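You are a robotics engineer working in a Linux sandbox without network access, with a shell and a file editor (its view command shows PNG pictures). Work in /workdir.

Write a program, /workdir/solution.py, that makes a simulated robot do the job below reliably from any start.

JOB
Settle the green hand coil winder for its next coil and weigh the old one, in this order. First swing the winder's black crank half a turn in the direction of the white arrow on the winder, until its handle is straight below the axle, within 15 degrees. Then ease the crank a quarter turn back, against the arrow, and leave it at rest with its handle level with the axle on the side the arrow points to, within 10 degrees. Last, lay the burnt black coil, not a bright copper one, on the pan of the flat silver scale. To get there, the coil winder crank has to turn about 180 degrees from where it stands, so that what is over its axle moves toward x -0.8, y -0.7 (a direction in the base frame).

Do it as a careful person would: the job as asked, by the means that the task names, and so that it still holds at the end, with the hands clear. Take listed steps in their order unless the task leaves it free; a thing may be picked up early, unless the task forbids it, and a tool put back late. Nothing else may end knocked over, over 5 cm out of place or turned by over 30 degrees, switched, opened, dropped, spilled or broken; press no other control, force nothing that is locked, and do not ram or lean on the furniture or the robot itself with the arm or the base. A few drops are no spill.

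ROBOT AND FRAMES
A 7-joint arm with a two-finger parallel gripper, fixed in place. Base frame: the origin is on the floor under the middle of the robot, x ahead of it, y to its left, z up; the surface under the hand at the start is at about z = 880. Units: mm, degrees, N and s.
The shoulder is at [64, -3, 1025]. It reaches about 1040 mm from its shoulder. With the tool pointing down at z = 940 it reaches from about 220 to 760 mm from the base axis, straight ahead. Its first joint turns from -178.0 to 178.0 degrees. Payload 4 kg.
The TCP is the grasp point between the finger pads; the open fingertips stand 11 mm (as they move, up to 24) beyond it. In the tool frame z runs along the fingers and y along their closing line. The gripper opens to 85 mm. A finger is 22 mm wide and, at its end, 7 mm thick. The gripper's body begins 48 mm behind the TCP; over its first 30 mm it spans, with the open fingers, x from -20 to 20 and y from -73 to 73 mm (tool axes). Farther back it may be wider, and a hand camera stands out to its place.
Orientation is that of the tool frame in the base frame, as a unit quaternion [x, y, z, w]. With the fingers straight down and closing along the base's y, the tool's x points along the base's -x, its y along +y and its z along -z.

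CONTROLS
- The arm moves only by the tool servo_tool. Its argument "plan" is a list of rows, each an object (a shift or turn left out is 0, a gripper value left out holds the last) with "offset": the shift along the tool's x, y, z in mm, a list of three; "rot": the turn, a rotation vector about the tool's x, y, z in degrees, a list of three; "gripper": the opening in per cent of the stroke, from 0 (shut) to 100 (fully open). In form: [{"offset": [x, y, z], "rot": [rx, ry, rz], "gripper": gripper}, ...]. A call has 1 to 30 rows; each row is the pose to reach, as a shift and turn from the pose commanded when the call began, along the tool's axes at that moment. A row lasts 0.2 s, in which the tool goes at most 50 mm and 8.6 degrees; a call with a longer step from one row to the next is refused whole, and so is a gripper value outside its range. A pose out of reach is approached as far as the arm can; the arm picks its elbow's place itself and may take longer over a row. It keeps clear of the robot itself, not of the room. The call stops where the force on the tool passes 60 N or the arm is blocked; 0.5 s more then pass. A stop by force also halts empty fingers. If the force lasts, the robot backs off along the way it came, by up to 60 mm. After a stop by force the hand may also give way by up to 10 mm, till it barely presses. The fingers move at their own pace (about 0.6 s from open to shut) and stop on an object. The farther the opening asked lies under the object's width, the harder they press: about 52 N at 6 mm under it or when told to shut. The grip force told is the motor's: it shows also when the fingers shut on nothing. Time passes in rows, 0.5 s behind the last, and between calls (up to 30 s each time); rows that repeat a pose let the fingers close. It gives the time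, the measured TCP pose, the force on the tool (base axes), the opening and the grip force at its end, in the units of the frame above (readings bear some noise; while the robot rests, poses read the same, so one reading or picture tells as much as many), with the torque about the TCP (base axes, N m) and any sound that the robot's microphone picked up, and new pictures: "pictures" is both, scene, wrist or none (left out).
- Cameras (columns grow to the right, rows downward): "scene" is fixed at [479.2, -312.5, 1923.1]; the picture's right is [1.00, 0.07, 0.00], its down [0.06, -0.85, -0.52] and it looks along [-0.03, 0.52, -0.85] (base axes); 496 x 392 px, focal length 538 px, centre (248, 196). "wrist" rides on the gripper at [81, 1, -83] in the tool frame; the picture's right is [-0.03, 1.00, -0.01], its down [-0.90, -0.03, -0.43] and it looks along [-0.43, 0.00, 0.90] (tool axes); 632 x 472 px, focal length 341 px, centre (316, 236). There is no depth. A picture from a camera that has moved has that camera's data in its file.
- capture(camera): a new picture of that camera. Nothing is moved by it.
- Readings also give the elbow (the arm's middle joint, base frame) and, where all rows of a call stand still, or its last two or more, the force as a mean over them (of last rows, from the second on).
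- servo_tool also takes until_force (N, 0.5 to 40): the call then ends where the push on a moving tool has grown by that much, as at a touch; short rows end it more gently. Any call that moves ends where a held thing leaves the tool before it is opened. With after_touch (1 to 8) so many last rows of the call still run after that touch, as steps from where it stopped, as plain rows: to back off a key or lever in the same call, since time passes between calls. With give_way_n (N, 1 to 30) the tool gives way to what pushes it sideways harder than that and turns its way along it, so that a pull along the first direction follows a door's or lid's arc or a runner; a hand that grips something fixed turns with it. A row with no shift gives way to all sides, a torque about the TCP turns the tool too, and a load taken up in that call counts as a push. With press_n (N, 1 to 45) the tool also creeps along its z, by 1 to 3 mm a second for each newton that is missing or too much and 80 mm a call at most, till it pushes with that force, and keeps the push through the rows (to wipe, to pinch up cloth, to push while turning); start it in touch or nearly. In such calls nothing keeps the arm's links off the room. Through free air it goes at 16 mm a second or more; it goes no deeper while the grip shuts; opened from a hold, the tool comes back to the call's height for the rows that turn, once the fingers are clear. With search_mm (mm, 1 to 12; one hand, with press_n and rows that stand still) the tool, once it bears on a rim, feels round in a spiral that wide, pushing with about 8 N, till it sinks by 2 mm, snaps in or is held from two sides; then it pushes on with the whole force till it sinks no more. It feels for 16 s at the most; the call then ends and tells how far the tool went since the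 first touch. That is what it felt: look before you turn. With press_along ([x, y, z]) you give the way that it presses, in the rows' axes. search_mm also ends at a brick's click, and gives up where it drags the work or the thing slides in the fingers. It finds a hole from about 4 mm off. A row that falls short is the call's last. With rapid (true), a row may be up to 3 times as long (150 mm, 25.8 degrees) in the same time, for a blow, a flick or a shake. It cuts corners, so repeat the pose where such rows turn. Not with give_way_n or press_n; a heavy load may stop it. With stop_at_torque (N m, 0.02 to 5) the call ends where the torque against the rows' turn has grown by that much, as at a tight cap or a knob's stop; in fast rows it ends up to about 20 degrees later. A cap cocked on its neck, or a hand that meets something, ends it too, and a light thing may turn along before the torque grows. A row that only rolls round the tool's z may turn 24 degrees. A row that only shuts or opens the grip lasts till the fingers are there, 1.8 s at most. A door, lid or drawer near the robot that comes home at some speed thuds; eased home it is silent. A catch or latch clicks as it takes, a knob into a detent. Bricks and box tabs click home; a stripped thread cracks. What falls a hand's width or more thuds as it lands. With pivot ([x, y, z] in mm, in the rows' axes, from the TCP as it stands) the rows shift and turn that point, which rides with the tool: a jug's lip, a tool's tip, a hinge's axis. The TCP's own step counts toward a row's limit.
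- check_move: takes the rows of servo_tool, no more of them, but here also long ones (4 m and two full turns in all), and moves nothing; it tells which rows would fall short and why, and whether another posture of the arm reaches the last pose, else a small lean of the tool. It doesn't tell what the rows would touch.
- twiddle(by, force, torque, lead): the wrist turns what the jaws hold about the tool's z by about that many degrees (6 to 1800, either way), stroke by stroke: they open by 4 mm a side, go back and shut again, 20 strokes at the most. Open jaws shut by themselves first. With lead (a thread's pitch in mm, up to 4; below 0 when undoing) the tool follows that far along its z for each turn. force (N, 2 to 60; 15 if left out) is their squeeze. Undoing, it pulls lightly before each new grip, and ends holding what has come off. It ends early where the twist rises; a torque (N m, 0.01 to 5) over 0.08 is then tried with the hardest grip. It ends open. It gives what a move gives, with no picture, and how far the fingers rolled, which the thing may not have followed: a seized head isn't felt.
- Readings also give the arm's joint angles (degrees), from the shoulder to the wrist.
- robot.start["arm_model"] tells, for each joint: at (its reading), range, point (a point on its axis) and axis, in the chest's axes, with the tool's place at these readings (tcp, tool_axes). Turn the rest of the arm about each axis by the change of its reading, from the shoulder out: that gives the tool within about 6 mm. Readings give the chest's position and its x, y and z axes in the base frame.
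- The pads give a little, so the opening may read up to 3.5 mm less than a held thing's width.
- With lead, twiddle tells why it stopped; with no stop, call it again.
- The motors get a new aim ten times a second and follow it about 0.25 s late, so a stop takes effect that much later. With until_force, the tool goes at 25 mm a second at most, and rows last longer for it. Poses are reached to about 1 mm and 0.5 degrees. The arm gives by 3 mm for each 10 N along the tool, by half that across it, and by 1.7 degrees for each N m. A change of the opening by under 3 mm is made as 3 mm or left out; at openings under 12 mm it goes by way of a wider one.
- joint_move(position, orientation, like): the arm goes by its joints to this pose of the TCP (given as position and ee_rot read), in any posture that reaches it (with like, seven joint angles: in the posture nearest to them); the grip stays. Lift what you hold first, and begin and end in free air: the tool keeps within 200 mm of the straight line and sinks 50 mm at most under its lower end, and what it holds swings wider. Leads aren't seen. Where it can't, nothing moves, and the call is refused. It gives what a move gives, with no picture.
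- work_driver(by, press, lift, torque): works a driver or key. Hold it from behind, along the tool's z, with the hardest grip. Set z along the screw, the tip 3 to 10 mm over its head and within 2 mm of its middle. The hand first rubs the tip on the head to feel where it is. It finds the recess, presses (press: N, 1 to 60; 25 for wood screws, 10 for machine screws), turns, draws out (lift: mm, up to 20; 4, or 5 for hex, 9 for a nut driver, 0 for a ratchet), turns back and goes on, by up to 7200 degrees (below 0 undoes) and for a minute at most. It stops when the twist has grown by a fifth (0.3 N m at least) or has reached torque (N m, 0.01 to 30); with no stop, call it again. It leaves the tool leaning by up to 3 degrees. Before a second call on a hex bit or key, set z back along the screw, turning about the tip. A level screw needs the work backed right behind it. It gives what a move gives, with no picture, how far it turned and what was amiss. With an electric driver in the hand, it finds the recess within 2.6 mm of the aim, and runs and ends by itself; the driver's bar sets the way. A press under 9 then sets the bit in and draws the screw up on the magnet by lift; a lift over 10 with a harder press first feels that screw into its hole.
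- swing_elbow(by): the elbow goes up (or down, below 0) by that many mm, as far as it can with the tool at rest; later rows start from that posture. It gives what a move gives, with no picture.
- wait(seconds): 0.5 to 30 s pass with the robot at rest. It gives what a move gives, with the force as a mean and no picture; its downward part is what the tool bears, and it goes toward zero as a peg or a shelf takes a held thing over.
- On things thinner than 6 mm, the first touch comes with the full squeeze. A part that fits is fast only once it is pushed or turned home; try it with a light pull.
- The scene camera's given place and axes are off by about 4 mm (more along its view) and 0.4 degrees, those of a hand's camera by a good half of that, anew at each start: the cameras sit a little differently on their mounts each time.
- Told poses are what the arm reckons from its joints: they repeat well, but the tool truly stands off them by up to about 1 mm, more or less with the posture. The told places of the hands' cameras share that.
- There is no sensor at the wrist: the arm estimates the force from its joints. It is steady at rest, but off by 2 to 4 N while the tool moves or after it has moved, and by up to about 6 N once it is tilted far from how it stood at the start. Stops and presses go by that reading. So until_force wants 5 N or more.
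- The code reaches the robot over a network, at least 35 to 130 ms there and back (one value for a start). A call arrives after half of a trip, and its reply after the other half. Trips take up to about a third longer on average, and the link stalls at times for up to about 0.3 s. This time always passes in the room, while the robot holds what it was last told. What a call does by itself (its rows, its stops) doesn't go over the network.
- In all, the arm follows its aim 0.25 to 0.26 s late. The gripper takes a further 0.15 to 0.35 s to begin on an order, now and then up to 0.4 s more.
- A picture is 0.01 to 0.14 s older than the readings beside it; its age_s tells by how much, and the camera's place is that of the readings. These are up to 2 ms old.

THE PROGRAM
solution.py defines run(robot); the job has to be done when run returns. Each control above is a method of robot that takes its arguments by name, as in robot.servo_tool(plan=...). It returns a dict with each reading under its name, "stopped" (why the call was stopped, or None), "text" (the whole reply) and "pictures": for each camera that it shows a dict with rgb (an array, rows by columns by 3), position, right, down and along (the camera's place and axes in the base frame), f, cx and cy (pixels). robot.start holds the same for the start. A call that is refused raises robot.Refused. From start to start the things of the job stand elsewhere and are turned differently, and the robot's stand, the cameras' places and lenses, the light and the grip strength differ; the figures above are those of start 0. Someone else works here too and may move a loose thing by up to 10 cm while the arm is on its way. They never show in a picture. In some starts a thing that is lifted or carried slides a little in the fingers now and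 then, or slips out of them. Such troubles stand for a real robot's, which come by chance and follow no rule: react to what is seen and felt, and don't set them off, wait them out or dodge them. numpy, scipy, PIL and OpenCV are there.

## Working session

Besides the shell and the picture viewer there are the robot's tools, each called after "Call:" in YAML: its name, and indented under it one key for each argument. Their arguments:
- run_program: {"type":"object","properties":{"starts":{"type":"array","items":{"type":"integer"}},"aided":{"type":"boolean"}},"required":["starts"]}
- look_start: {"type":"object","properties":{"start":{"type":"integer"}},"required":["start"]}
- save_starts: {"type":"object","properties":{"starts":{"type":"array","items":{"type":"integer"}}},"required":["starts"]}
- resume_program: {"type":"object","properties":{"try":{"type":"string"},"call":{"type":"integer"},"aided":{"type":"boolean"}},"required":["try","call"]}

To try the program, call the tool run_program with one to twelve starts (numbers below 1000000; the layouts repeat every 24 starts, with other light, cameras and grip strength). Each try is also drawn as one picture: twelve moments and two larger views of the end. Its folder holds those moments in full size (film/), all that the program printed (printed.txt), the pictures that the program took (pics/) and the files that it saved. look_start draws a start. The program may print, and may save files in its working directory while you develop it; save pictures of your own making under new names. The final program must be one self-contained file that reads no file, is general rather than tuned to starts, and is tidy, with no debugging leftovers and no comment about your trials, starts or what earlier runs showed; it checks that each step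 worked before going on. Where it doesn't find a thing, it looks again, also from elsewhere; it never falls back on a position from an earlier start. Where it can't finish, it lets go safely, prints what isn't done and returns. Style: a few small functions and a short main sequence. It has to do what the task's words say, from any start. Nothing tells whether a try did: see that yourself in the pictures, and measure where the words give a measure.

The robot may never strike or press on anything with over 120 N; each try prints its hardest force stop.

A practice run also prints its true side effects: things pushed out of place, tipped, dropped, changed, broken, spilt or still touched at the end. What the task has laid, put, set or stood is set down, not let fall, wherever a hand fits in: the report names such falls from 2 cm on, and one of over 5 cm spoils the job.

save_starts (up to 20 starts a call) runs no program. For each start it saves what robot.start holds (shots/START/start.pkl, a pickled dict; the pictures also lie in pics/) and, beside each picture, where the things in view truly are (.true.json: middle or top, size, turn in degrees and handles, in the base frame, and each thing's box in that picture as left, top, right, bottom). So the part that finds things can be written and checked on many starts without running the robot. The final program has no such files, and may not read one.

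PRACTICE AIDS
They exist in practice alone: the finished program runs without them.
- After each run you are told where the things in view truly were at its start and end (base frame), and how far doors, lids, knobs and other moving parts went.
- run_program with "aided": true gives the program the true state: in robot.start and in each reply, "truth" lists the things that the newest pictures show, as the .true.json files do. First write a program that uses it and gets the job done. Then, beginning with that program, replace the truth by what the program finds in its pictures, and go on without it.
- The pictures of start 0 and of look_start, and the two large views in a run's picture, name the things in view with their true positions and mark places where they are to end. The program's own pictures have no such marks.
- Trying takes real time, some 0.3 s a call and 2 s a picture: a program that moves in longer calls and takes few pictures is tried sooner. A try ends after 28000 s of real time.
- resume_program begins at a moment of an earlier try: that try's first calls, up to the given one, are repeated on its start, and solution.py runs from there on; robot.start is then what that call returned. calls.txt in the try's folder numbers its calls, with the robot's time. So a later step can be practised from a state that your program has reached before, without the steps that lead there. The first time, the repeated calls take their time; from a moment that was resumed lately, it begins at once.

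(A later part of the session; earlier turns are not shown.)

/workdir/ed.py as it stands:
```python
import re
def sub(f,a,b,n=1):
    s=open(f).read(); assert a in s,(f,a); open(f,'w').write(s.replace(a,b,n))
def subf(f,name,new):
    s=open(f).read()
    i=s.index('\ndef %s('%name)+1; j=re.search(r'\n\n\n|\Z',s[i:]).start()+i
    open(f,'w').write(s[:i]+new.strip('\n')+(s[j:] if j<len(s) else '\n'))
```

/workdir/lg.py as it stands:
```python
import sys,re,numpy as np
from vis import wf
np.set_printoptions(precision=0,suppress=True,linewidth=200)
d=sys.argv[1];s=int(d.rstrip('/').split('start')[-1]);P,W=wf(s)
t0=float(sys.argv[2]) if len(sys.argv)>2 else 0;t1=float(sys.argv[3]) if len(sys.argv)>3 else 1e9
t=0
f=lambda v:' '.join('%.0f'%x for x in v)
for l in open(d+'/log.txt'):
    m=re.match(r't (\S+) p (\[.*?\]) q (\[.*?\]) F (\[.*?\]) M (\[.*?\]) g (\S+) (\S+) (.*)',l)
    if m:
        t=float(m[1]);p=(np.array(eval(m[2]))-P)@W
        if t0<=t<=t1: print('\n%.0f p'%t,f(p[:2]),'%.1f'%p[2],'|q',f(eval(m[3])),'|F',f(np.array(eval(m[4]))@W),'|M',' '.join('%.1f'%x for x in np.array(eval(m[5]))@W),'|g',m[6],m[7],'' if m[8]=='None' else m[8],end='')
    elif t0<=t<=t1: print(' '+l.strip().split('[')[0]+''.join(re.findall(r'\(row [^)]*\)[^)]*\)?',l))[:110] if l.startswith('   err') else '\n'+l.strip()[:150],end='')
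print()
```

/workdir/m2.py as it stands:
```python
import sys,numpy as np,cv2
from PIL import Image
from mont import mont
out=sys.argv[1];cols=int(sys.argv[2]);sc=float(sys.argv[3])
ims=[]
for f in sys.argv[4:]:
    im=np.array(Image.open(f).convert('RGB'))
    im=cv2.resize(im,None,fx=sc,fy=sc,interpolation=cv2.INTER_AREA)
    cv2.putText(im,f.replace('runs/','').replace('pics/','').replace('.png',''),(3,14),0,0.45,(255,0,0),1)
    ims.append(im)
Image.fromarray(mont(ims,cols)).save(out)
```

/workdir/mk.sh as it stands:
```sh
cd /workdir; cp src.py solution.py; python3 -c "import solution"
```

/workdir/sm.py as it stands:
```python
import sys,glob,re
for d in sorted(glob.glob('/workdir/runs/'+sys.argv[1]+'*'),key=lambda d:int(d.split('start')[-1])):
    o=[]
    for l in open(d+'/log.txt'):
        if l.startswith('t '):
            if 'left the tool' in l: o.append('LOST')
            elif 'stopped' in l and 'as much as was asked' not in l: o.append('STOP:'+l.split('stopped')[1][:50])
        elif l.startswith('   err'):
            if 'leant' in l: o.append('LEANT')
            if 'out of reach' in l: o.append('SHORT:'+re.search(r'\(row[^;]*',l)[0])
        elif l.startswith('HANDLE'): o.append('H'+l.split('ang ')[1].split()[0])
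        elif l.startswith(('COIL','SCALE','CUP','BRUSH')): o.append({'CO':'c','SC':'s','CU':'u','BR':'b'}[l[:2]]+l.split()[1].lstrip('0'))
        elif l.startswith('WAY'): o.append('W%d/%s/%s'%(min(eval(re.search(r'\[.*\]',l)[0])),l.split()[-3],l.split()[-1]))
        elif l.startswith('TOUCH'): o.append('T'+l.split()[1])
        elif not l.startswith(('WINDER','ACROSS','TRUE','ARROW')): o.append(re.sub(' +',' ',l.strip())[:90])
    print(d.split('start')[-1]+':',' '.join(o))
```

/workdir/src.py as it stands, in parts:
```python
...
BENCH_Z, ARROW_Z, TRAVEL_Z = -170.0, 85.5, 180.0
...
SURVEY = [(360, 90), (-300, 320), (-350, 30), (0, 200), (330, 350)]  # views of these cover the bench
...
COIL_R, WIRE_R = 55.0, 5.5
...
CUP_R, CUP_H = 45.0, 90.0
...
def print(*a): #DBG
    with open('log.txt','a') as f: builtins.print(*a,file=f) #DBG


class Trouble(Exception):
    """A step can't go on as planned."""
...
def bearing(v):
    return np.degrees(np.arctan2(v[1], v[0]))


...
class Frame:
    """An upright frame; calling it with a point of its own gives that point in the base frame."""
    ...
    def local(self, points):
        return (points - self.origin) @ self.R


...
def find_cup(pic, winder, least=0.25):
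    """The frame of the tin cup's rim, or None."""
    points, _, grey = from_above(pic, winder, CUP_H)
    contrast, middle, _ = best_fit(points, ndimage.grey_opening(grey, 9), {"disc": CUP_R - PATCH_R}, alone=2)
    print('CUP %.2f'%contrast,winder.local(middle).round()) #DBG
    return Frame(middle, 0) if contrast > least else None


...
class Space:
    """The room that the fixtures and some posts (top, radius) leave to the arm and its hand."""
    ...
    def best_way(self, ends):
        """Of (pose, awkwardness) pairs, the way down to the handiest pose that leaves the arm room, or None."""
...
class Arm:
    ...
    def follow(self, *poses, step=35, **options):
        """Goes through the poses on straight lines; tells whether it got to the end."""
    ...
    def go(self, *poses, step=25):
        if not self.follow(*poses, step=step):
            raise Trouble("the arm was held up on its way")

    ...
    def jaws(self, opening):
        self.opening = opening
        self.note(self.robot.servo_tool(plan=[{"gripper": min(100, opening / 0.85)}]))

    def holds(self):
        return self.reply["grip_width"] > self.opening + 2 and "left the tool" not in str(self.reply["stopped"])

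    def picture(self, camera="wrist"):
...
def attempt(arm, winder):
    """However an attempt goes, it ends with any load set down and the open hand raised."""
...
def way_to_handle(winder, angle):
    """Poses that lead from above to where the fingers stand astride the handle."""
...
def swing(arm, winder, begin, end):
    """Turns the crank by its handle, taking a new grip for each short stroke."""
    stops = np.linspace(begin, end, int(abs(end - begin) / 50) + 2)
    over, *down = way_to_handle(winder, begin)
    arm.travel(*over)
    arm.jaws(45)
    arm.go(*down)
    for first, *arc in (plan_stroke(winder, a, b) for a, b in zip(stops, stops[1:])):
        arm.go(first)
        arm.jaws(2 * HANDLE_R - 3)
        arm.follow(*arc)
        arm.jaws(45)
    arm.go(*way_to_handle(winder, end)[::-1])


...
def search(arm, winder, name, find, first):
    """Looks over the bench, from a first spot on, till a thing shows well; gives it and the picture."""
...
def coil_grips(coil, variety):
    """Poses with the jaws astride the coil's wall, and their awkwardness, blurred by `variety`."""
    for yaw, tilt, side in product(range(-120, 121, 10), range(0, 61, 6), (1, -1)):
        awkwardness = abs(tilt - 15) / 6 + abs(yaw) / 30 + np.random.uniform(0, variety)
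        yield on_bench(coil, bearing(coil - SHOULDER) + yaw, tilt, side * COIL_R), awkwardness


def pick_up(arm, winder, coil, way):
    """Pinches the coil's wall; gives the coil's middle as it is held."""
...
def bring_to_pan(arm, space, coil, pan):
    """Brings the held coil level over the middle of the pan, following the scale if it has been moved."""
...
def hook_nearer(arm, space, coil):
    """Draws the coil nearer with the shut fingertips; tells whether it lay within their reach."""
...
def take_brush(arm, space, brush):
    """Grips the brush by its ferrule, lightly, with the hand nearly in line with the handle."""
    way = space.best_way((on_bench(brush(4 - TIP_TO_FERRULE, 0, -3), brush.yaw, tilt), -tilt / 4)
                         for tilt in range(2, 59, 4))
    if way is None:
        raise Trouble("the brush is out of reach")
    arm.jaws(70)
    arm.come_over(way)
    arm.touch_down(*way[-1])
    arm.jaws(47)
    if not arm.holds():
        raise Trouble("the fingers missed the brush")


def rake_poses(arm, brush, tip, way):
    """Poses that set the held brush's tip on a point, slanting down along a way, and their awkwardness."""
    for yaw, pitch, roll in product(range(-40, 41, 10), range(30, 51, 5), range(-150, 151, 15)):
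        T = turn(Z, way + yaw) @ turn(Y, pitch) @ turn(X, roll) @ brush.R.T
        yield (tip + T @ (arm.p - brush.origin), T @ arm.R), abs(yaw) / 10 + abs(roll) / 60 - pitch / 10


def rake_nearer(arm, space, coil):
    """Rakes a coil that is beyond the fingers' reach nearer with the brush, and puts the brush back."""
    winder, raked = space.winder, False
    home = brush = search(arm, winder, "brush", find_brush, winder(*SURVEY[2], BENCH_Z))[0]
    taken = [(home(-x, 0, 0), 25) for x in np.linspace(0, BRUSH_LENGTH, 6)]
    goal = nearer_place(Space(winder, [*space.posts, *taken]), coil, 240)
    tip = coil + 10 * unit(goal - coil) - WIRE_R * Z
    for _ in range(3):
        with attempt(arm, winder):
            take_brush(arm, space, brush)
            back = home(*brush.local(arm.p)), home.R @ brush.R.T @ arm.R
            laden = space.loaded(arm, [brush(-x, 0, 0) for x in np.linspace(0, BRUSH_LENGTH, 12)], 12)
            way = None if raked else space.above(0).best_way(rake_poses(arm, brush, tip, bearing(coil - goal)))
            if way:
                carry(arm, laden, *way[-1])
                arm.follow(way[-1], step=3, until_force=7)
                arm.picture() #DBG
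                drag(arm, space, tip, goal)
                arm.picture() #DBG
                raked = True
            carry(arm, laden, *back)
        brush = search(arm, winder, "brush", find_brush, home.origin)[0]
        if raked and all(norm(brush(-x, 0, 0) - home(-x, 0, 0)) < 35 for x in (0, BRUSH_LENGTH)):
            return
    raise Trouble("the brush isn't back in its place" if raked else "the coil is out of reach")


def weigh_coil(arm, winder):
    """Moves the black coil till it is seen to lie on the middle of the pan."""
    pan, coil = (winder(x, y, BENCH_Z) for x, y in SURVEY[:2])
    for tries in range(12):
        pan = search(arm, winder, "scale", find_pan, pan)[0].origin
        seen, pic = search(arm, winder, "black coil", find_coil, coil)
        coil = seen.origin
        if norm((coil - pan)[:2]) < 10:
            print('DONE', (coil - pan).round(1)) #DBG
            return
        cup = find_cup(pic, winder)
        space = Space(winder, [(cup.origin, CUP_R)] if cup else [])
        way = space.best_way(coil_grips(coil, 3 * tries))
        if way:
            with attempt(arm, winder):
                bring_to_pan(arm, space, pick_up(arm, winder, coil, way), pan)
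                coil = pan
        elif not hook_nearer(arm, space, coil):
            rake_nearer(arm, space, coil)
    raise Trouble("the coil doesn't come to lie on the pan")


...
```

Call:
run_program:
  starts: [28,46,100,124]

```text
start 28: the program crashed; ended at 197 s after 104 calls; force stops 0; side effects: none; picture: runs/029_start28/film.png
truly, at the start (base frame, mm): coil winder crank middle [534.0, 364.0, 1054.0], turned to 0.0 degrees (shut 0.0, open 360.0); burnt black coil middle [887.0, 747.0, 883.0], turned 115.0 degrees; wire scale pan top [618.0, -43.0, 895.0], turned -77.0 degrees
truly, at the end (base frame, mm): coil winder crank middle [527.0, 363.0, 1047.0], turned to 91.3 degrees (shut 0.0, open 360.0); burnt black coil middle [765.0, 629.0, 883.0], turned 96.0 degrees; wire scale pan top [618.0, -43.0, 895.0], turned -77.0 degrees; winder wire reel middle [771.0, 408.0, 978.0], turned to 91.3 degrees (shut 0.0, open 360.0); varnish brush middle [517.0, 641.0, 886.0], turned 179.0 degrees; tin varnish cup middle [633.0, 808.0, 923.0], turned 86.0 degrees
truly, parts that move: coil winder crank turns from 0 (shut) to 360 (open) degrees: 0 at the start, -0.6 to 183.8 on the way, 91.3 at the end; winder wire reel turns from 0 (shut) to 360 (open) degrees: 0 at the start, -0.6 to 183.8 on the way, 91.3 at the end; turn counter hand turns from 0 (shut) to 360 (open) degrees: 0 at the start, 0 to 1.8 on the way, 0.9 at the end; wire scale tare button slides from 0 (shut) to 2 (open) mm: -0 at the start, -0 to -0 on the way, -0 at the end; vice jaw slides from 0 (shut) to 80 (open) mm: -0 at the start, -0 to -0 on the way, -0 at the end
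Traceback (most recent call last):
  File "solution.py", line 778, in run
    step(arm, winder, *goal)
    ~~~~^^^^^^^^^^^^^^^^^^^^
  File "solution.py", line 761, in weigh_coil
    bring_to_pan(arm, space, pick_up(arm, winder, coil, way), pan)
    ~~~~~~~~~~~~^^^^^^^^^^^^^^^^^^^^^^^^^^^^^^^^^^^^^^^^^^^^^^^^^^
  File "solution.py", line 648, in bring_to_pan
    ahead = (bearing(pan.origin - SHOULDER) - bearing(arm.R @ X) + 180) % 360 - 180
                     ^^^^^^^^^^
AttributeError: 'numpy.ndarray' object has no attribute 'origin'

start 46: the program crashed; ended at 193 s after 92 calls; force stops 0; side effects: none; picture: runs/029_start46/film.png
truly, at the start (base frame, mm): coil winder crank middle [476.0, 209.0, 1057.0], turned to 0.0 degrees (shut 0.0, open 360.0); burnt black coil middle [867.0, 522.0, 886.0], turned -21.0 degrees; wire scale pan top [618.0, -287.0, 899.0], turned -67.0 degrees; turn counter hand middle [442.0, 107.0, 1094.0], turned to 0.0 degrees (shut 0.0, open 360.0)
truly, at the end (base frame, mm): coil winder crank middle [470.0, 208.0, 1051.0], turned to 91.1 degrees (shut 0.0, open 360.0); burnt black coil middle [717.0, 427.0, 886.0], turned -25.0 degrees; wire scale pan top [618.0, -287.0, 899.0], turned -67.0 degrees; winder wire reel middle [713.0, 253.0, 981.0], turned to 91.1 degrees (shut 0.0, open 360.0); varnish brush middle [511.0, 433.0, 889.0], turned -141.0 degrees; tin varnish cup middle [645.0, 630.0, 926.0], turned 57.0 degrees
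truly, parts that move: coil winder crank turns from 0 (shut) to 360 (open) degrees: 0 at the start, 0 to 182.3 on the way, 91.1 at the end; turn counter hand turns from 0 (shut) to 360 (open) degrees: 0 at the start, 0 to 1.8 on the way, 0.9 at the end; winder wire reel turns from 0 (shut) to 360 (open) degrees: 0 at the start, 0 to 182.3 on the way, 91.1 at the end; wire scale tare button slides from 0 (shut) to 2 (open) mm: -0 at the start, -0 to -0 on the way, -0 at the end
Traceback (most recent call last):
  File "solution.py", line 778, in run
    step(arm, winder, *goal)
    ~~~~^^^^^^^^^^^^^^^^^^^^
  File "solution.py", line 761, in weigh_coil
    bring_to_pan(arm, space, pick_up(arm, winder, coil, way), pan)
    ~~~~~~~~~~~~^^^^^^^^^^^^^^^^^^^^^^^^^^^^^^^^^^^^^^^^^^^^^^^^^^
  File "solution.py", line 648, in bring_to_pan
    ahead = (bearing(pan.origin - SHOULDER) - bearing(arm.R @ X) + 180) % 360 - 180
                     ^^^^^^^^^^
AttributeError: 'numpy.ndarray' object has no attribute 'origin'

start 100: the program crashed; ended at 270 s after 131 calls; force stops 0; side effects: none; picture: runs/029_start100/film.png
truly, at the start (base frame, mm): coil winder crank middle [534.0, 364.0, 1054.0], turned to 0.0 degrees (shut 0.0, open 360.0); burnt black coil middle [887.0, 747.0, 883.0], turned 115.0 degrees; wire scale pan top [618.0, -43.0, 895.0], turned -77.0 degrees; turn counter hand middle [499.0, 263.0, 1091.0], turned to 0.0 degrees (shut 0.0, open 360.0); wire scale tare button middle [530.0, -120.0, 897.0], slid to -0.0 (shut 0.0, open 2.0); wire scale middle [601.0, -47.0, 886.0], turned -77.0 degrees
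truly, at the end (base frame, mm): coil winder crank middle [527.0, 363.0, 1047.0], turned to 90.2 degrees (shut 0.0, open 360.0); burnt black coil middle [764.0, 610.0, 883.0], turned 108.0 degrees; wire scale pan top [618.0, -43.0, 895.0], turned -77.0 degrees; winder wire reel middle [771.0, 408.0, 978.0], turned to 90.2 degrees (shut 0.0, open 360.0); varnish brush middle [519.0, 652.0, 886.0], turned 179.0 degrees; tin varnish cup middle [633.0, 808.0, 923.0], turned 86.0 degrees
truly, parts that move: coil winder crank turns from 0 (shut) to 360 (open) degrees: 0 at the start, 0 to 180 on the way, 90.2 at the end; turn counter hand turns from 0 (shut) to 360 (open) degrees: 0 at the start, 0 to 1.8 on the way, 0.9 at the end; wire scale tare button slides from 0 (shut) to 2 (open) mm: -0 at the start, -0 to -0 on the way, -0 at the end; winder wire reel turns from 0 (shut) to 360 (open) degrees: 0 at the start, 0 to 180 on the way, 90.2 at the end; vice jaw slides from 0 (shut) to 80 (open) mm: -0 at the start, -0 to -0 on the way, -0 at the end
Traceback (most recent call last):
  File "solution.py", line 778, in run
    step(arm, winder, *goal)
    ~~~~^^^^^^^^^^^^^^^^^^^^
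  File "solution.py", line 761, in weigh_coil
    bring_to_pan(arm, space, pick_up(arm, winder, coil, way), pan)
    ~~~~~~~~~~~~^^^^^^^^^^^^^^^^^^^^^^^^^^^^^^^^^^^^^^^^^^^^^^^^^^
  File "solution.py", line 648, in bring_to_pan
    ahead = (bearing(pan.origin - SHOULDER) - bearing(arm.R @ X) + 180) % 360 - 180
                     ^^^^^^^^^^
AttributeError: 'numpy.ndarray' object has no attribute 'origin'

start 124: the program crashed; ended at 351 s after 168 calls; force stops 0; side effects: none; picture: runs/029_start124/film.png
truly, at the start (base frame, mm): coil winder crank middle [534.0, 364.0, 1054.0], turned to 0.0 degrees (shut 0.0, open 360.0); burnt black coil middle [887.0, 747.0, 883.0], turned 115.0 degrees; wire scale pan top [618.0, -43.0, 895.0], turned -77.0 degrees; turn counter hand middle [499.0, 263.0, 1091.0], turned to 0.0 degrees (shut 0.0, open 360.0)
truly, at the end (base frame, mm): coil winder crank middle [527.0, 363.0, 1047.0], turned to 90.4 degrees (shut 0.0, open 360.0); burnt black coil middle [765.0, 585.0, 883.0], turned 113.0 degrees; wire scale pan top [618.0, -43.0, 895.0], turned -77.0 degrees; winder wire reel middle [771.0, 408.0, 978.0], turned to 90.4 degrees (shut 0.0, open 360.0); varnish brush middle [529.0, 632.0, 886.0], turned 179.0 degrees; tin varnish cup middle [633.0, 808.0, 923.0], turned 86.0 degrees
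truly, parts that move: coil winder crank turns from 0 (shut) to 360 (open) degrees: 0 at the start, 0 to 175.6 on the way, 90.4 at the end; turn counter hand turns from 0 (shut) to 360 (open) degrees: 0 at the start, 0 to 1.8 on the way, 0.9 at the end; winder wire reel turns from 0 (shut) to 360 (open) degrees: 0 at the start, 0 to 175.6 on the way, 90.4 at the end; wire scale tare button slides from 0 (shut) to 2 (open) mm: -0 at the start, -0 to -0 on the way, -0 at the end; vice jaw slides from 0 (shut) to 80 (open) mm: -0 at the start, -0 to -0 on the way, -0 at the end; vice screw bar turns from 0 (shut) to 200 (open) degrees: -0 at the start, -0 to -0 on the way, -0 at the end
Traceback (most recent call last):
  File "solution.py", line 778, in run
    step(arm, winder, *goal)
    ~~~~^^^^^^^^^^^^^^^^^^^^
  File "solution.py", line 761, in weigh_coil
    bring_to_pan(arm, space, pick_up(arm, winder, coil, way), pan)
    ~~~~~~~~~~~~^^^^^^^^^^^^^^^^^^^^^^^^^^^^^^^^^^^^^^^^^^^^^^^^^^
  File "solution.py", line 648, in bring_to_pan
    ahead = (bearing(pan.origin - SHOULDER) - bearing(arm.R @ X) + 180) % 360 - 180
                     ^^^^^^^^^^
AttributeError: 'numpy.ndarray' object has no attribute 'origin'
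```

```bash
cd /workdir && python3 sm.py 029 | cut -c1-700
```

```text
28: H-0.8 H-176.8 H-176.9 H93.3 s.78 c.75 c.76 u.77 W-40/12/-3 W-40/20/-50 b.87 b.83 W47/58/-58 T-5.9 W28/73/124 DRAG [-294. 219. -164.] [28, 35, 43, 33, 23, 14, 0, -12] T-1.5 b.85 s.81 c.78 c.78 u.74 W29/60/-23 c.51 T-2.6 c.37 T-0.4
46: H-0.4 LOST H-177.3 H-177.3 H91.9 s.86 c.69 c.70 u.72 W7/60/-13 W25/59/-30 c.51 T-1.1 DRAG [-285. 258. -164.] [23, 37, 49, 57, 65, 63, 55, 47] s.87 c.74 c.71 u.67 W26/18/6 c.58 T-0.2 c.50 T5.6
100: H-0.4 H-179.6 H-179.2 H90.4 s.82 c.77 c.78 u.60 W-40/12/-3 W-40/20/-50 b.90 b.83 W43/58/-58 T-5.4 W24/72/123 DRAG [-288. 211. -164.] [26, 36, 47, 41, 29, 22, 4, -4] T-1.2 b.83 s.84 c.78 u.62 W-40/18/-3 W-40/20/-50 b.89 b.83 W45/58/-58 T-5.5 W34/66/134 DRAG [-287. 208. -164.] [34, 47, 56, 50, 43, 27, 14, 1] T-0.6 b.81 s.84 c.81 c.79 u.60 W30/60/-23 c.45 T-2.1 c.38 T0.6
124: H-0.1 H175.1 H174.9 H89.6 s.78 c.76 c.77 u.34 W-40/12/-3 W-40/20/-50 b.91 b.76 W58/58/-58 T-2.2 W25/72/123 LOST Attempt broken off: the load didn't get to its place. b.90 b.88 W24/22/8 T-4.3 W-16/89/153 T6.1 b.74 W62/58/-57 T-1.8 W25/72/123 DRAG [-284. 214. -164.] [25, 35, 45, 38, 27, 18, 2, -8] T14.8 b.85 s.82 c.77 u.34 W-40/24/-3 W-40/20/-50 b.92 b.71 W27/58/-60 T-2.1 W44/61/132 LOST Attempt broken off: the load didn't get to its place. b.62 W28/58/-63 T-1.9 W44/61/132 DRAG [-292. 231. -164.] [44, 55, 65, 61, 48, 33, 20, 10] T23.1 b.78 s.81 c.79 c.80 u.28 W24/60/-33 c.57 T0.5 c.52 T2.9
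```

```bash
cd /workdir && python3 - <<'E'
from ed import *
subf('src.py','weigh_coil','''
def weigh_coil(arm, winder):
    """Moves the black coil till it is seen to lie on the middle of the pan."""
    pan, coil = (Frame(winder(x, y, BENCH_Z), 0) for x, y in SURVEY[:2])
    for tries in range(12):
        pan, _ = search(arm, winder, "scale", find_pan, pan.origin)
        coil, pic = search(arm, winder, "black coil", find_coil, coil.origin)
        if norm(pan.local(coil.origin)[:2]) < 10:
            print('DONE', pan.local(coil.origin).round(1)) #DBG
            return
        cup = find_cup(pic, winder)
        space = Space(winder, [(cup.origin, CUP_R)] if cup else [])
        way = space.best_way(coil_grips(coil.origin, 3 * tries))
        if way:
            with attempt(arm, winder):
                bring_to_pan(arm, space, pick_up(arm, winder, coil.origin, way), pan)
                coil = pan
        elif not hook_nearer(arm, space, coil.origin):
            rake_nearer(arm, space, coil.origin)
    raise Trouble("the coil doesn't come to lie on the pan")
''')
E
sh mk.sh; python3 lg.py runs/029_start46 20 60 | grep -B3 -A3 "left the" | cut -c1-170;python3 lg.py runs/029_start124 | grep -B3 "left the" | cut -c1-150;  grep -E "COIL|BRUSH" runs/029_start{100,124}/log.txt -h | sed 's/  */ /g'| tr '\n' '|'; python3 m2.py tmp/a.png 4 0.6 $(ls runs/029_start100/pics/*wrist.png | sed -n '17,18p;24,25p') $(ls runs/029_start124/pics/*wrist.png | sed -n '18p;20,22p;27,30p')
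```

```text
47 p 124 -80 1.4 |q -38 3 8 125 -56 68 4 |F -1 -3 -1 |M 0.1 -0.2 -0.3 |g 45.6 0.1 
50 p 125 -82 0.3 |q -20 23 3 86 -22 97 -63 |F 1 -1 -1 |M 0.2 0.2 -0.2 |g 45.6 0.1  err 1.6 0.3 
51 p 127 -80 0.0 |q -20 23 3 86 -22 96 -63 |F 1 6 -1 |M 0.1 0.1 -0.4 |g 21.6 3.5 
52 p 126 -79 -15.2 |q -23 17 3 96 -26 84 -52 |F -1 -1 1 |M 0.2 -0.1 -0.3 |g 21.6 3.8 stopped in row 4: the held thing left the tool; the commanded pose is now the measure
54 p 126 -79 -15.2 |q -23 17 3 96 -26 84 -52 |F -0 -2 0 |M 0.2 -0.1 -0.3 |g 45.6 0.1 
55 p 125 -61 -56.7 |q -18 28 3 88 -22 89 -61 |F -1 -6 -2 |M 0.1 0.1 -0.1 |g 46.3 2.3  err 3.3 0.4 
ACROSS 6520 [114, 114, 114, 114, 114, 194, 234, 254, 294, 294, 294, 294, 274, 294, 294, 294, 294, 294, 294, 294, 294, 294, 294, 294, 294, 294, 294, 29
ACROSS 8615 [114, 114, 114, 114, 114, 174, 194, 234, 234, 274, 274, 274, 274, 274, 274, 294, 294, 294, 274, 274, 254, 254, 254, 234, 234, 254, 254, 27
ACROSS 99734 [114, 114, 114, 114, 114, 114, 114, 114, 114, 114, 114, 134, 134, 174, 234, 234, 234, 114, 134, 214, 254, 254, 254, 214, 214, 214, 214, 1
132 p -370 113 -64.3 |q 66 68 -3 38 77 62 -39 |F 0 -6 -0 |M 0.0 0.0 -0.3 |g 46.9 0.1 stopped in row 16: the held thing left the tool; the commanded po
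--
ACROSS 5220 [154, 154, 154, 154, 154, 194, 234, 234, 294, 294, 294, 294, 274, 294, 294, 294, 294, 294, 294, 294, 294, 294, 294, 274, 274, 274, 294, 29
ACROSS 5039 [154, 154, 154, 154, 154, 174, 214, 214, 254, 274, 274, 274, 274, 274, 294, 294, 294, 274, 274, 234, 234, 234, 214, 234, 254, 254, 254, 27
ACROSS 88378 [154, 154, 154, 154, 154, 154, 154, 154, 154, 154, 154, 174, 174, 234, 234, 234, 154, 154, 274, 274, 274, 214, 194, 194, 194, 194, 194, 1
255 p -374 1 -22.9 |q 79 61 18 38 45 70 -75 |F 1 -4 -1 |M -0.0 0.2 -0.3 |g 47.3 0.0 stopped in row 6: the held thing left the tool; the commanded pose
COIL 0.77 [-448. 388. -164.]|COIL 0.78 [-448. 390. -164.]|BRUSH 0.90 [-370. 118. -158.] -1|BRUSH 0.83 [-372. 120. -158.] -1|BRUSH 0.83 [-365. 123. -158.] -4|COIL 0.78 [-420. 358. -164.]|BRUSH 0.89 [-374. 122. -158.] -1|BRUSH 0.83 [-374. 124. -158.] -1|BRUSH 0.81 [-376. 126. -158.] -1|COIL 0.81 [-324. 258. -164.]|COIL 0.79 [-324. 258. -164.]|COIL 0.45 [-322. 256. -164.]|COIL 0.38 [-322. 252. -164.]|COIL 0.76 [-442. 394. -164.]|COIL 0.77 [-442. 394. -164.]|BRUSH 0.91 [-368. 126. -158.] -1|BRUSH 0.76 [-368. 126. -158.] -1|BRUSH 0.90 [-378. 250. -158.] 50|BRUSH 0.88 [-378. 250. -158.] 50|BRUSH 0.74 [-364. 130. -158.] -1|BRUSH 0.85 [-357. 135. -158.] -4|COIL 0.77 [-396. 352. -164.]|BRUSH 0.92 [-357. 133. -158.] -4|BRUSH 0.71 [-355. 135. -158.] -4|BRUSH 0.62 [-346. 127. -158.] -7|BRUSH 0.78 [-352. 140. -158.] -1|COIL 0.79 [-298. 258. -164.]|COIL 0.80 [-296. 256. -164.]|COIL 0.57 [-296. 256. -164.]|COIL 0.52 [-294. 258. -164.]|
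```

View /workdir/tmp/a.png

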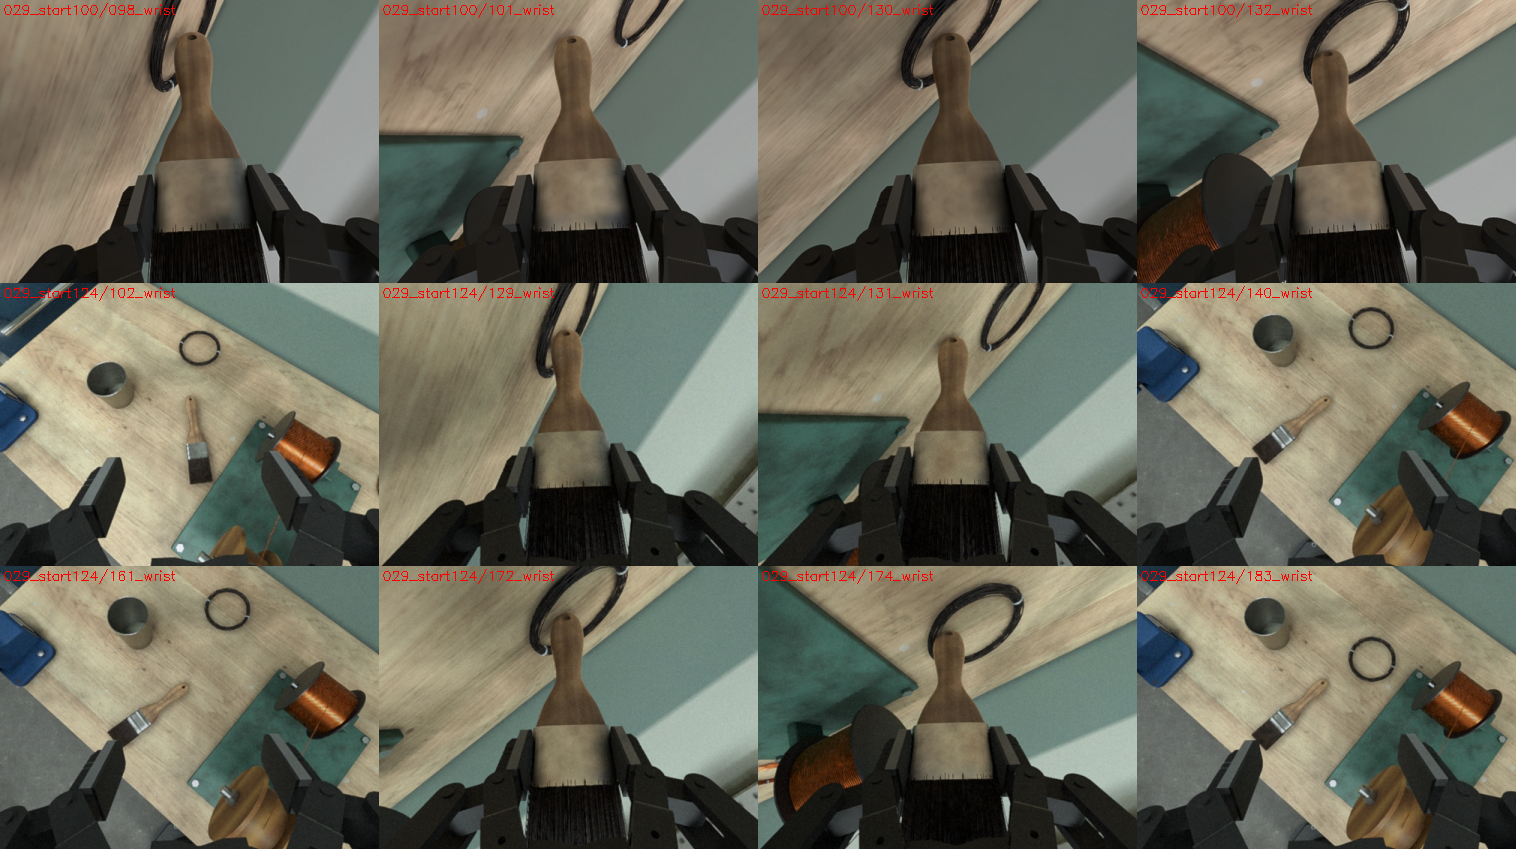

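```bash
cd /workdir && for s in 28 100 124; do grep -oE " g [0-9.]+ [0-9.]+" runs/029_start$s/log.txt | awk '$3>2{print int($2),int($3)}' | sort -n | uniq | tr '\n' ','; echo; done; python3 - <<'E'
from ed import *
sub('src.py','abs(yaw) / 10 + abs(roll) / 60 - pitch / 10','abs(yaw) / 20 + abs(roll) / 60 - pitch / 2')
sub('src.py','- WIRE_R * Z\n    for _ in range(3)','- 2 * WIRE_R * Z\n    for _ in range(5)')
sub('src.py','''        arm.follow(*arc)
        arm.jaws(45)
    arm.go(*way_to_handle(winder, end)[::-1])
''','''        stuck = not arm.follow(*arc) and not arm.slipped()
        arm.jaws(45)
        if stuck:
            break
    _, y, z = winder.local(arm.p)
    arm.go(*way_to_handle(winder, bearing([z, -y]))[::-1])
''')
sub('src.py','''    def holds(self):
        return self.reply["grip_width"] > self.opening + 2 and "left the tool" not in str(self.reply["stopped"])
''','''    def slipped(self):
        return "left the tool" in str(self.reply["stopped"])

    def holds(self):
        return self.reply["grip_width"] > self.opening + 2 and not self.slipped()
''')
sub('src.py','''        raise Trouble("the fingers missed the brush")
''','''        raise Trouble("the fingers missed the brush")
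    if arm.reply["grasp_force"] < 10:
        arm.jaws(0)
''')
E
sh mk.sh
```

```text
10 84,21 25,21 26,21 32,21 33,51 39,51 40,
13 82,13 83,21 24,51 35,51 38,51 39,52 39,
10 68,10 69,21 19,21 20,21 21,21 22,50 31,50 32,50 33,51 31,51 32,51 33,51 34,51 37,
```

Call:
run_program:
  starts: [46,100,124,148,172,196]

```text
start 46: the program ran to its end; ended at 216 s after 103 calls; force stops 0; side effects: none; picture: runs/030_start46/film.png
truly, at the start (base frame, mm): coil winder crank middle [476.0, 209.0, 1057.0], turned to 0.0 degrees (shut 0.0, open 360.0); burnt black coil middle [867.0, 522.0, 886.0], turned -21.0 degrees; wire scale pan top [618.0, -287.0, 899.0], turned -67.0 degrees; turn counter hand middle [442.0, 107.0, 1094.0], turned to 0.0 degrees (shut 0.0, open 360.0)
truly, at the end (base frame, mm): coil winder crank middle [470.0, 208.0, 1051.0], turned to 90.8 degrees (shut 0.0, open 360.0); burnt black coil middle [615.0, -285.0, 904.0], turned -101.0 degrees; wire scale pan top [618.0, -287.0, 899.0], turned -67.0 degrees; winder wire reel middle [713.0, 253.0, 981.0], turned to 90.8 degrees (shut 0.0, open 360.0)
truly, parts that move: coil winder crank turns from 0 (shut) to 360 (open) degrees: 0 at the start, 0 to 180.8 on the way, 90.8 at the end; turn counter hand turns from 0 (shut) to 360 (open) degrees: 0 at the start, 0 to 1.8 on the way, 0.9 at the end; winder wire reel turns from 0 (shut) to 360 (open) degrees: 0 at the start, 0 to 180.8 on the way, 90.8 at the end; wire scale tare button slides from 0 (shut) to 2 (open) mm: -0 at the start, -0 to -0 on the way, -0 at the end

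start 100: the program ran to its end; ended at 371 s after 161 calls; force stops 0; side effects: none; picture: runs/030_start100/film.png
truly, at the start (base frame, mm): coil winder crank middle [534.0, 364.0, 1054.0], turned to 0.0 degrees (shut 0.0, open 360.0); burnt black coil middle [887.0, 747.0, 883.0], turned 115.0 degrees; wire scale pan top [618.0, -43.0, 895.0], turned -77.0 degrees; turn counter hand middle [499.0, 263.0, 1091.0], turned to 0.0 degrees (shut 0.0, open 360.0); wire scale tare button middle [530.0, -120.0, 897.0], slid to -0.0 (shut 0.0, open 2.0); wire scale middle [601.0, -47.0, 886.0], turned -77.0 degrees
truly, at the end (base frame, mm): coil winder crank middle [527.0, 363.0, 1048.0], turned to 89.6 degrees (shut 0.0, open 360.0); burnt black coil middle [620.0, -41.0, 901.0], turned 117.0 degrees; wire scale pan top [619.0, -43.0, 895.0], turned -77.0 degrees; turn counter hand middle [499.0, 263.0, 1091.0], turned to 0.9 degrees (shut 0.0, open 360.0); winder wire reel middle [771.0, 408.0, 978.0], turned to 89.6 degrees (shut 0.0, open 360.0); wire scale middle [601.0, -47.0, 886.0], turned -77.0 degrees
truly, parts that move: coil winder crank turns from 0 (shut) to 360 (open) degrees: 0 at the start, -0.3 to 178.7 on the way, 89.6 at the end; turn counter hand turns from 0 (shut) to 360 (open) degrees: 0 at the start, 0 to 1.8 on the way, 0.9 at the end; wire scale tare button slides from 0 (shut) to 2 (open) mm: -0 at the start, -0 to -0 on the way, -0 at the end; winder wire reel turns from 0 (shut) to 360 (open) degrees: 0 at the start, -0.3 to 178.7 on the way, 89.6 at the end; vice jaw slides from 0 (shut) to 80 (open) mm: -0 at the start, -0 to -0 on the way, -0 at the end

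start 124: the program ran to its end; ended at 234 s after 124 calls; force stops 0; side effects: none; picture: runs/030_start124/film.png
truly, at the start (base frame, mm): coil winder crank middle [534.0, 364.0, 1054.0], turned to 0.0 degrees (shut 0.0, open 360.0); burnt black coil middle [887.0, 747.0, 883.0], turned 115.0 degrees; wire scale pan top [618.0, -43.0, 895.0], turned -77.0 degrees; turn counter hand middle [499.0, 263.0, 1091.0], turned to 0.0 degrees (shut 0.0, open 360.0)
truly, at the end (base frame, mm): coil winder crank middle [527.0, 363.0, 1047.0], turned to 91.9 degrees (shut 0.0, open 360.0); burnt black coil middle [887.0, 747.0, 883.0], turned 115.0 degrees; wire scale pan top [618.0, -43.0, 895.0], turned -77.0 degrees; varnish brush middle [522.0, 629.0, 886.0], turned 178.0 degrees; winder wire reel middle [771.0, 408.0, 978.0], turned to 91.9 degrees (shut 0.0, open 360.0); tin varnish cup middle [633.0, 808.0, 923.0], turned 86.0 degrees
truly, parts that move: coil winder crank turns from 0 (shut) to 360 (open) degrees: 0 at the start, 0 to 177.3 on the way, 91.9 at the end; turn counter hand turns from 0 (shut) to 360 (open) degrees: 0 at the start, 0 to 1.8 on the way, 0.9 at the end; winder wire reel turns from 0 (shut) to 360 (open) degrees: 0 at the start, 0 to 177.3 on the way, 91.9 at the end; wire scale tare button slides from 0 (shut) to 2 (open) mm: -0 at the start, -0 to -0 on the way, -0 at the end; vice jaw slides from 0 (shut) to 80 (open) mm: -0 at the start, -0 to -0 on the way, -0 at the end; vice screw bar turns from 0 (shut) to 200 (open) degrees: -0 at the start, -0 to -0 on the way, -0 at the end

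start 148: the program ran to its end; ended at 486 s after 217 calls; force stops 0; side effects: none; picture: runs/030_start148/film.png
truly, at the start (base frame, mm): coil winder crank middle [534.0, 364.0, 1054.0], turned to 0.0 degrees (shut 0.0, open 360.0); burnt black coil middle [888.0, 747.0, 883.0], turned 115.0 degrees; wire scale pan top [618.0, -43.0, 895.0], turned -77.0 degrees; wire scale tare button middle [530.0, -120.0, 897.0], slid to -0.0 (shut 0.0, open 2.0); wire scale middle [601.0, -47.0, 886.0], turned -77.0 degrees
truly, at the end (base frame, mm): coil winder crank middle [527.0, 363.0, 1047.0], turned to 90.1 degrees (shut 0.0, open 360.0); burnt black coil middle [620.0, -44.0, 901.0], turned 70.0 degrees; wire scale pan top [618.0, -43.0, 895.0], turned -77.0 degrees; turn counter hand middle [499.0, 263.0, 1091.0], turned to 0.9 degrees (shut 0.0, open 360.0); winder wire reel middle [771.0, 408.0, 978.0], turned to 90.1 degrees (shut 0.0, open 360.0); wire scale middle [601.0, -47.0, 886.0], turned -77.0 degrees
truly, parts that move: coil winder crank turns from 0 (shut) to 360 (open) degrees: 0 at the start, -0.4 to 179.9 on the way, 90.1 at the end; wire scale tare button slides from 0 (shut) to 2 (open) mm: -0 at the start, -0 to -0 on the way, -0 at the end; winder wire reel turns from 0 (shut) to 360 (open) degrees: 0 at the start, -0.4 to 179.9 on the way, 90.1 at the end; turn counter hand turns from 0 (shut) to 360 (open) degrees: 0 at the start, 0 to 1.8 on the way, 0.9 at the end; left side bench drawer slides from 0 (shut) to 415 (open) mm: 0 at the start, 0 to 0 on the way, 0 at the end; vice jaw slides from 0 (shut) to 80 (open) mm: -0 at the start, -0 to -0 on the way, -0 at the end; right side bench drawer slides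 from 0 (shut) to 415 (open) mm: 0 at the start, 0 to 0 on the way, 0 at the end

start 172: the program ran to its end; ended at 335 s after 148 calls; force stops 0; side effects: none; picture: runs/030_start172/film.png
truly, at the start (base frame, mm): coil winder crank middle [534.0, 364.0, 1054.0], turned to 0.0 degrees (shut 0.0, open 360.0); burnt black coil middle [888.0, 747.0, 883.0], turned 115.0 degrees; wire scale pan top [618.0, -43.0, 895.0], turned -77.0 degrees; turn counter hand middle [499.0, 263.0, 1091.0], turned to 0.0 degrees (shut 0.0, open 360.0)
truly, at the end (base frame, mm): coil winder crank middle [527.0, 363.0, 1047.0], turned to 90.6 degrees (shut 0.0, open 360.0); burnt black coil middle [620.0, -42.0, 901.0], turned 111.0 degrees; wire scale pan top [618.0, -43.0, 895.0], turned -77.0 degrees; turn counter hand middle [499.0, 263.0, 1091.0], turned to 0.9 degrees (shut 0.0, open 360.0); winder wire reel middle [771.0, 408.0, 978.0], turned to 90.6 degrees (shut 0.0, open 360.0); wire scale middle [601.0, -47.0, 886.0], turned -77.0 degrees
truly, parts that move: coil winder crank turns from 0 (shut) to 360 (open) degrees: 0 at the start, 0 to 177.2 on the way, 90.6 at the end; turn counter hand turns from 0 (shut) to 360 (open) degrees: 0 at the start, 0 to 1.8 on the way, 0.9 at the end; winder wire reel turns from 0 (shut) to 360 (open) degrees: 0 at the start, 0 to 177.2 on the way, 90.6 at the end; wire scale tare button slides from 0 (shut) to 2 (open) mm: -0 at the start, -0 to -0 on the way, -0 at the end; vice jaw slides from 0 (shut) to 80 (open) mm: -0 at the start, -0 to -0 on the way, -0 at the end; vice screw bar turns from 0 (shut) to 200 (open) degrees: -0 at the start, -0 to -0 on the way, -0 at the end

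start 196: the program ran to its end; ended at 344 s after 143 calls; force stops 0; side effects: none; picture: runs/030_start196/film.png
truly, at the start (base frame, mm): coil winder crank middle [534.0, 364.0, 1054.0], turned to 0.0 degrees (shut 0.0, open 360.0); burnt black coil middle [887.0, 747.0, 883.0], turned 115.0 degrees; wire scale pan top [618.0, -43.0, 895.0], turned -77.0 degrees; wire scale tare button middle [530.0, -120.0, 897.0], slid to -0.0 (shut 0.0, open 2.0)
truly, at the end (base frame, mm): coil winder crank middle [527.0, 363.0, 1047.0], turned to 90.5 degrees (shut 0.0, open 360.0); burnt black coil middle [883.0, 742.0, 883.0], turned 114.0 degrees; wire scale pan top [618.0, -43.0, 895.0], turned -77.0 degrees; varnish brush middle [516.0, 649.0, 886.0], turned 179.0 degrees; winder wire reel middle [771.0, 408.0, 978.0], turned to 90.5 degrees (shut 0.0, open 360.0); tin varnish cup middle [633.0, 808.0, 923.0], turned 86.0 degrees
truly, parts that move: coil winder crank turns from 0 (shut) to 360 (open) degrees: 0 at the start, -0.3 to 180.8 on the way, 90.5 at the end; wire scale tare button slides from 0 (shut) to 2 (open) mm: -0 at the start, -0 to -0 on the way, -0 at the end; winder wire reel turns from 0 (shut) to 360 (open) degrees: 0 at the start, -0.3 to 180.8 on the way, 90.5 at the end; turn counter hand turns from 0 (shut) to 360 (open) degrees: 0 at the start, 0 to 1.8 on the way, 0.9 at the end; left side bench drawer slides from 0 (shut) to 415 (open) mm: 0 at the start, 0 to 0 on the way, 0 at the end; vice jaw slides from 0 (shut) to 80 (open) mm: -0 at the start, -0 to -0 on the way, -0 at the end
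```

```bash
cd /workdir && python3 sm.py 030 | sed 's/W-40[^ ]* //g' | cut -c1-700
```

```text
46: H-0.3 H-178.9 H-178.9 H91.5 s.86 c.68 c.70 u.67 W7/60/-13 W25/59/-30 c.52 T-1.2 DRAG [-285. 258. -164.] [27, 38, 49, 58, 65, 62, 54, 47] s.88 c.73 c.73 u.68 W26/18/6 c.59 T0.2 c.48 W32/18/-5 s.55 T24.3 s.88 c.83 DONE [-0.8 -0.9 -3.5] H91.2
100: H-0.9 H179.0 H179.3 H88.8 s.83 c.77 c.75 u.63 b.91 b.77 W45/58/-58 T-5.1 W25/72/123 Attempt broken off: the load didn't get to its place. T-0.6 b.75 W30/54/-61 T-5.5 W12/77/140 T0.2 b.76 W78/58/-55 T-4.8 W26/72/123 Attempt broken off: the load didn't get to its place. T-0.1 b.76 W76/58/-55 T-5.0 W24/72/123 DRAG [-289. 210. -164.] [25, 34, 44, 37, 27, 16, 0, -13] T-0.2 b.81 s.84 c.79 c.79 u.57 W20/60/-23 c.45 T-2.0 c.38 W34/60/26 s.36 T20.1 s.84 c.84 DONE [-0.5 4.4 -3.5] SHORT:(row 5: joint 6, 7 at its end (1 is at the shoulder) UNWIND H89.1
124: H0.2 H176.8 H176.8 H90.6 s.79 c.78 c.77 u.35 b.91 b.70 W58/58/-58 T-1.6 W24/72/123 LOST NOTE heard: thud Attempt broken off: the load didn't get to its place. b.90 W121/58/-50 T-1.9 W23/72/123 LOST Attempt broken off: the load didn't get to its place. b.91 W118/58/-50 T-1.3 W24/72/123 LOST Attempt broken off: the load didn't get to its place. b.88 W117/58/-51 T-1.8 W24/72/123 LOST Attempt broken off: the load didn't get to its place. b.90 W107/58/-47 T-1.3 W24/72/123 LOST Attempt broken off: the load didn't get to its place. b.82 Stopped: the coil is out of reach. Not done: lay the black coil on the scale; see that the
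148: H-0.8 H-179.6 H-179.9 H90.5 s.82 c.77 c.77 u.47 b.85 b.85 W42/58/-58 T-4.8 W27/72/123 Attempt broken off: the load didn't get to its place. T-0.3 b.85 W42/58/-58 T-4.7 W26/72/123 Attempt broken off: the load didn't get to its place. T-0.5 b.84 W43/58/-58 T-4.8 W27/72/123 Attempt broken off: the load didn't get to its place. T-0.2 b.88 W49/58/-58 T-4.8 W27/72/123 Attempt broken off: the load didn't get to its place. T-0.6 b.86 W84/58/-55 T-5.1 W25/72/123 DRAG [-295. 220. -164.] [24, 31, 39, 30, 22, 11, 0, -14] T-0.7 b.87 s.83 c.78 c.78 u.48 W-8/60/-13 W26/62/-31 c.55 T-2.1 DRAG [-288. 124. -164.] [26, 37, 47, 58, 56, 51, 45, 32] s.83 c.79 c.78 u.51 W41/24/-14 c.58 T11.2 Attempt broken of
172: H-0.3 H177.1 H177.4 H90.1 s.84 c.76 c.77 u.47 b.87 b.87 W49/58/-58 T-3.9 W22/72/123 Attempt broken off: the load didn't get to its place. T0.7 b.86 W49/58/-58 T-3.6 W22/72/123 Attempt broken off: the load didn't get to its place. T1.1 b.85 W50/58/-58 T-3.6 W24/72/123 DRAG [-285. 212. -164.] [24, 33, 43, 36, 26, 15, -1, -13] T0.9 b.84 s.84 c.80 c.78 u.42 W20/60/-23 c.54 T-0.5 c.38 W29/60/25 s.29 T20.1 s.85 c.86 DONE [-0.8 2.4 5.5] SHORT:(row 5: joint 6, 7 at its end (1 is at the shoulder) UNWIND H90.9
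196: H-0.6 H-178.7 H-179.0 H90.9 s.83 c.76 c.76 u.46 b.90 b.90 W50/58/-58 T-4.1 W26/72/123 Attempt broken off: the load didn't get to its place. T0.8 b.89 W52/58/-58 T-4.1 W26/72/123 Attempt broken off: the load didn't get to its place. T1.1 b.92 W49/58/-58 T-4.0 W27/72/123 Attempt broken off: the load didn't get to its place. T0.9 b.89 W49/58/-58 T-4.1 W27/72/123 Attempt broken off: the load didn't get to its place. T0.7 b.90 W49/58/-58 T-3.8 W26/72/123 Attempt broken off: the load didn't get to its place. T0.6 b.90 Stopped: the coil is out of reach. Not done: lay the black coil on the scale; see that the
```

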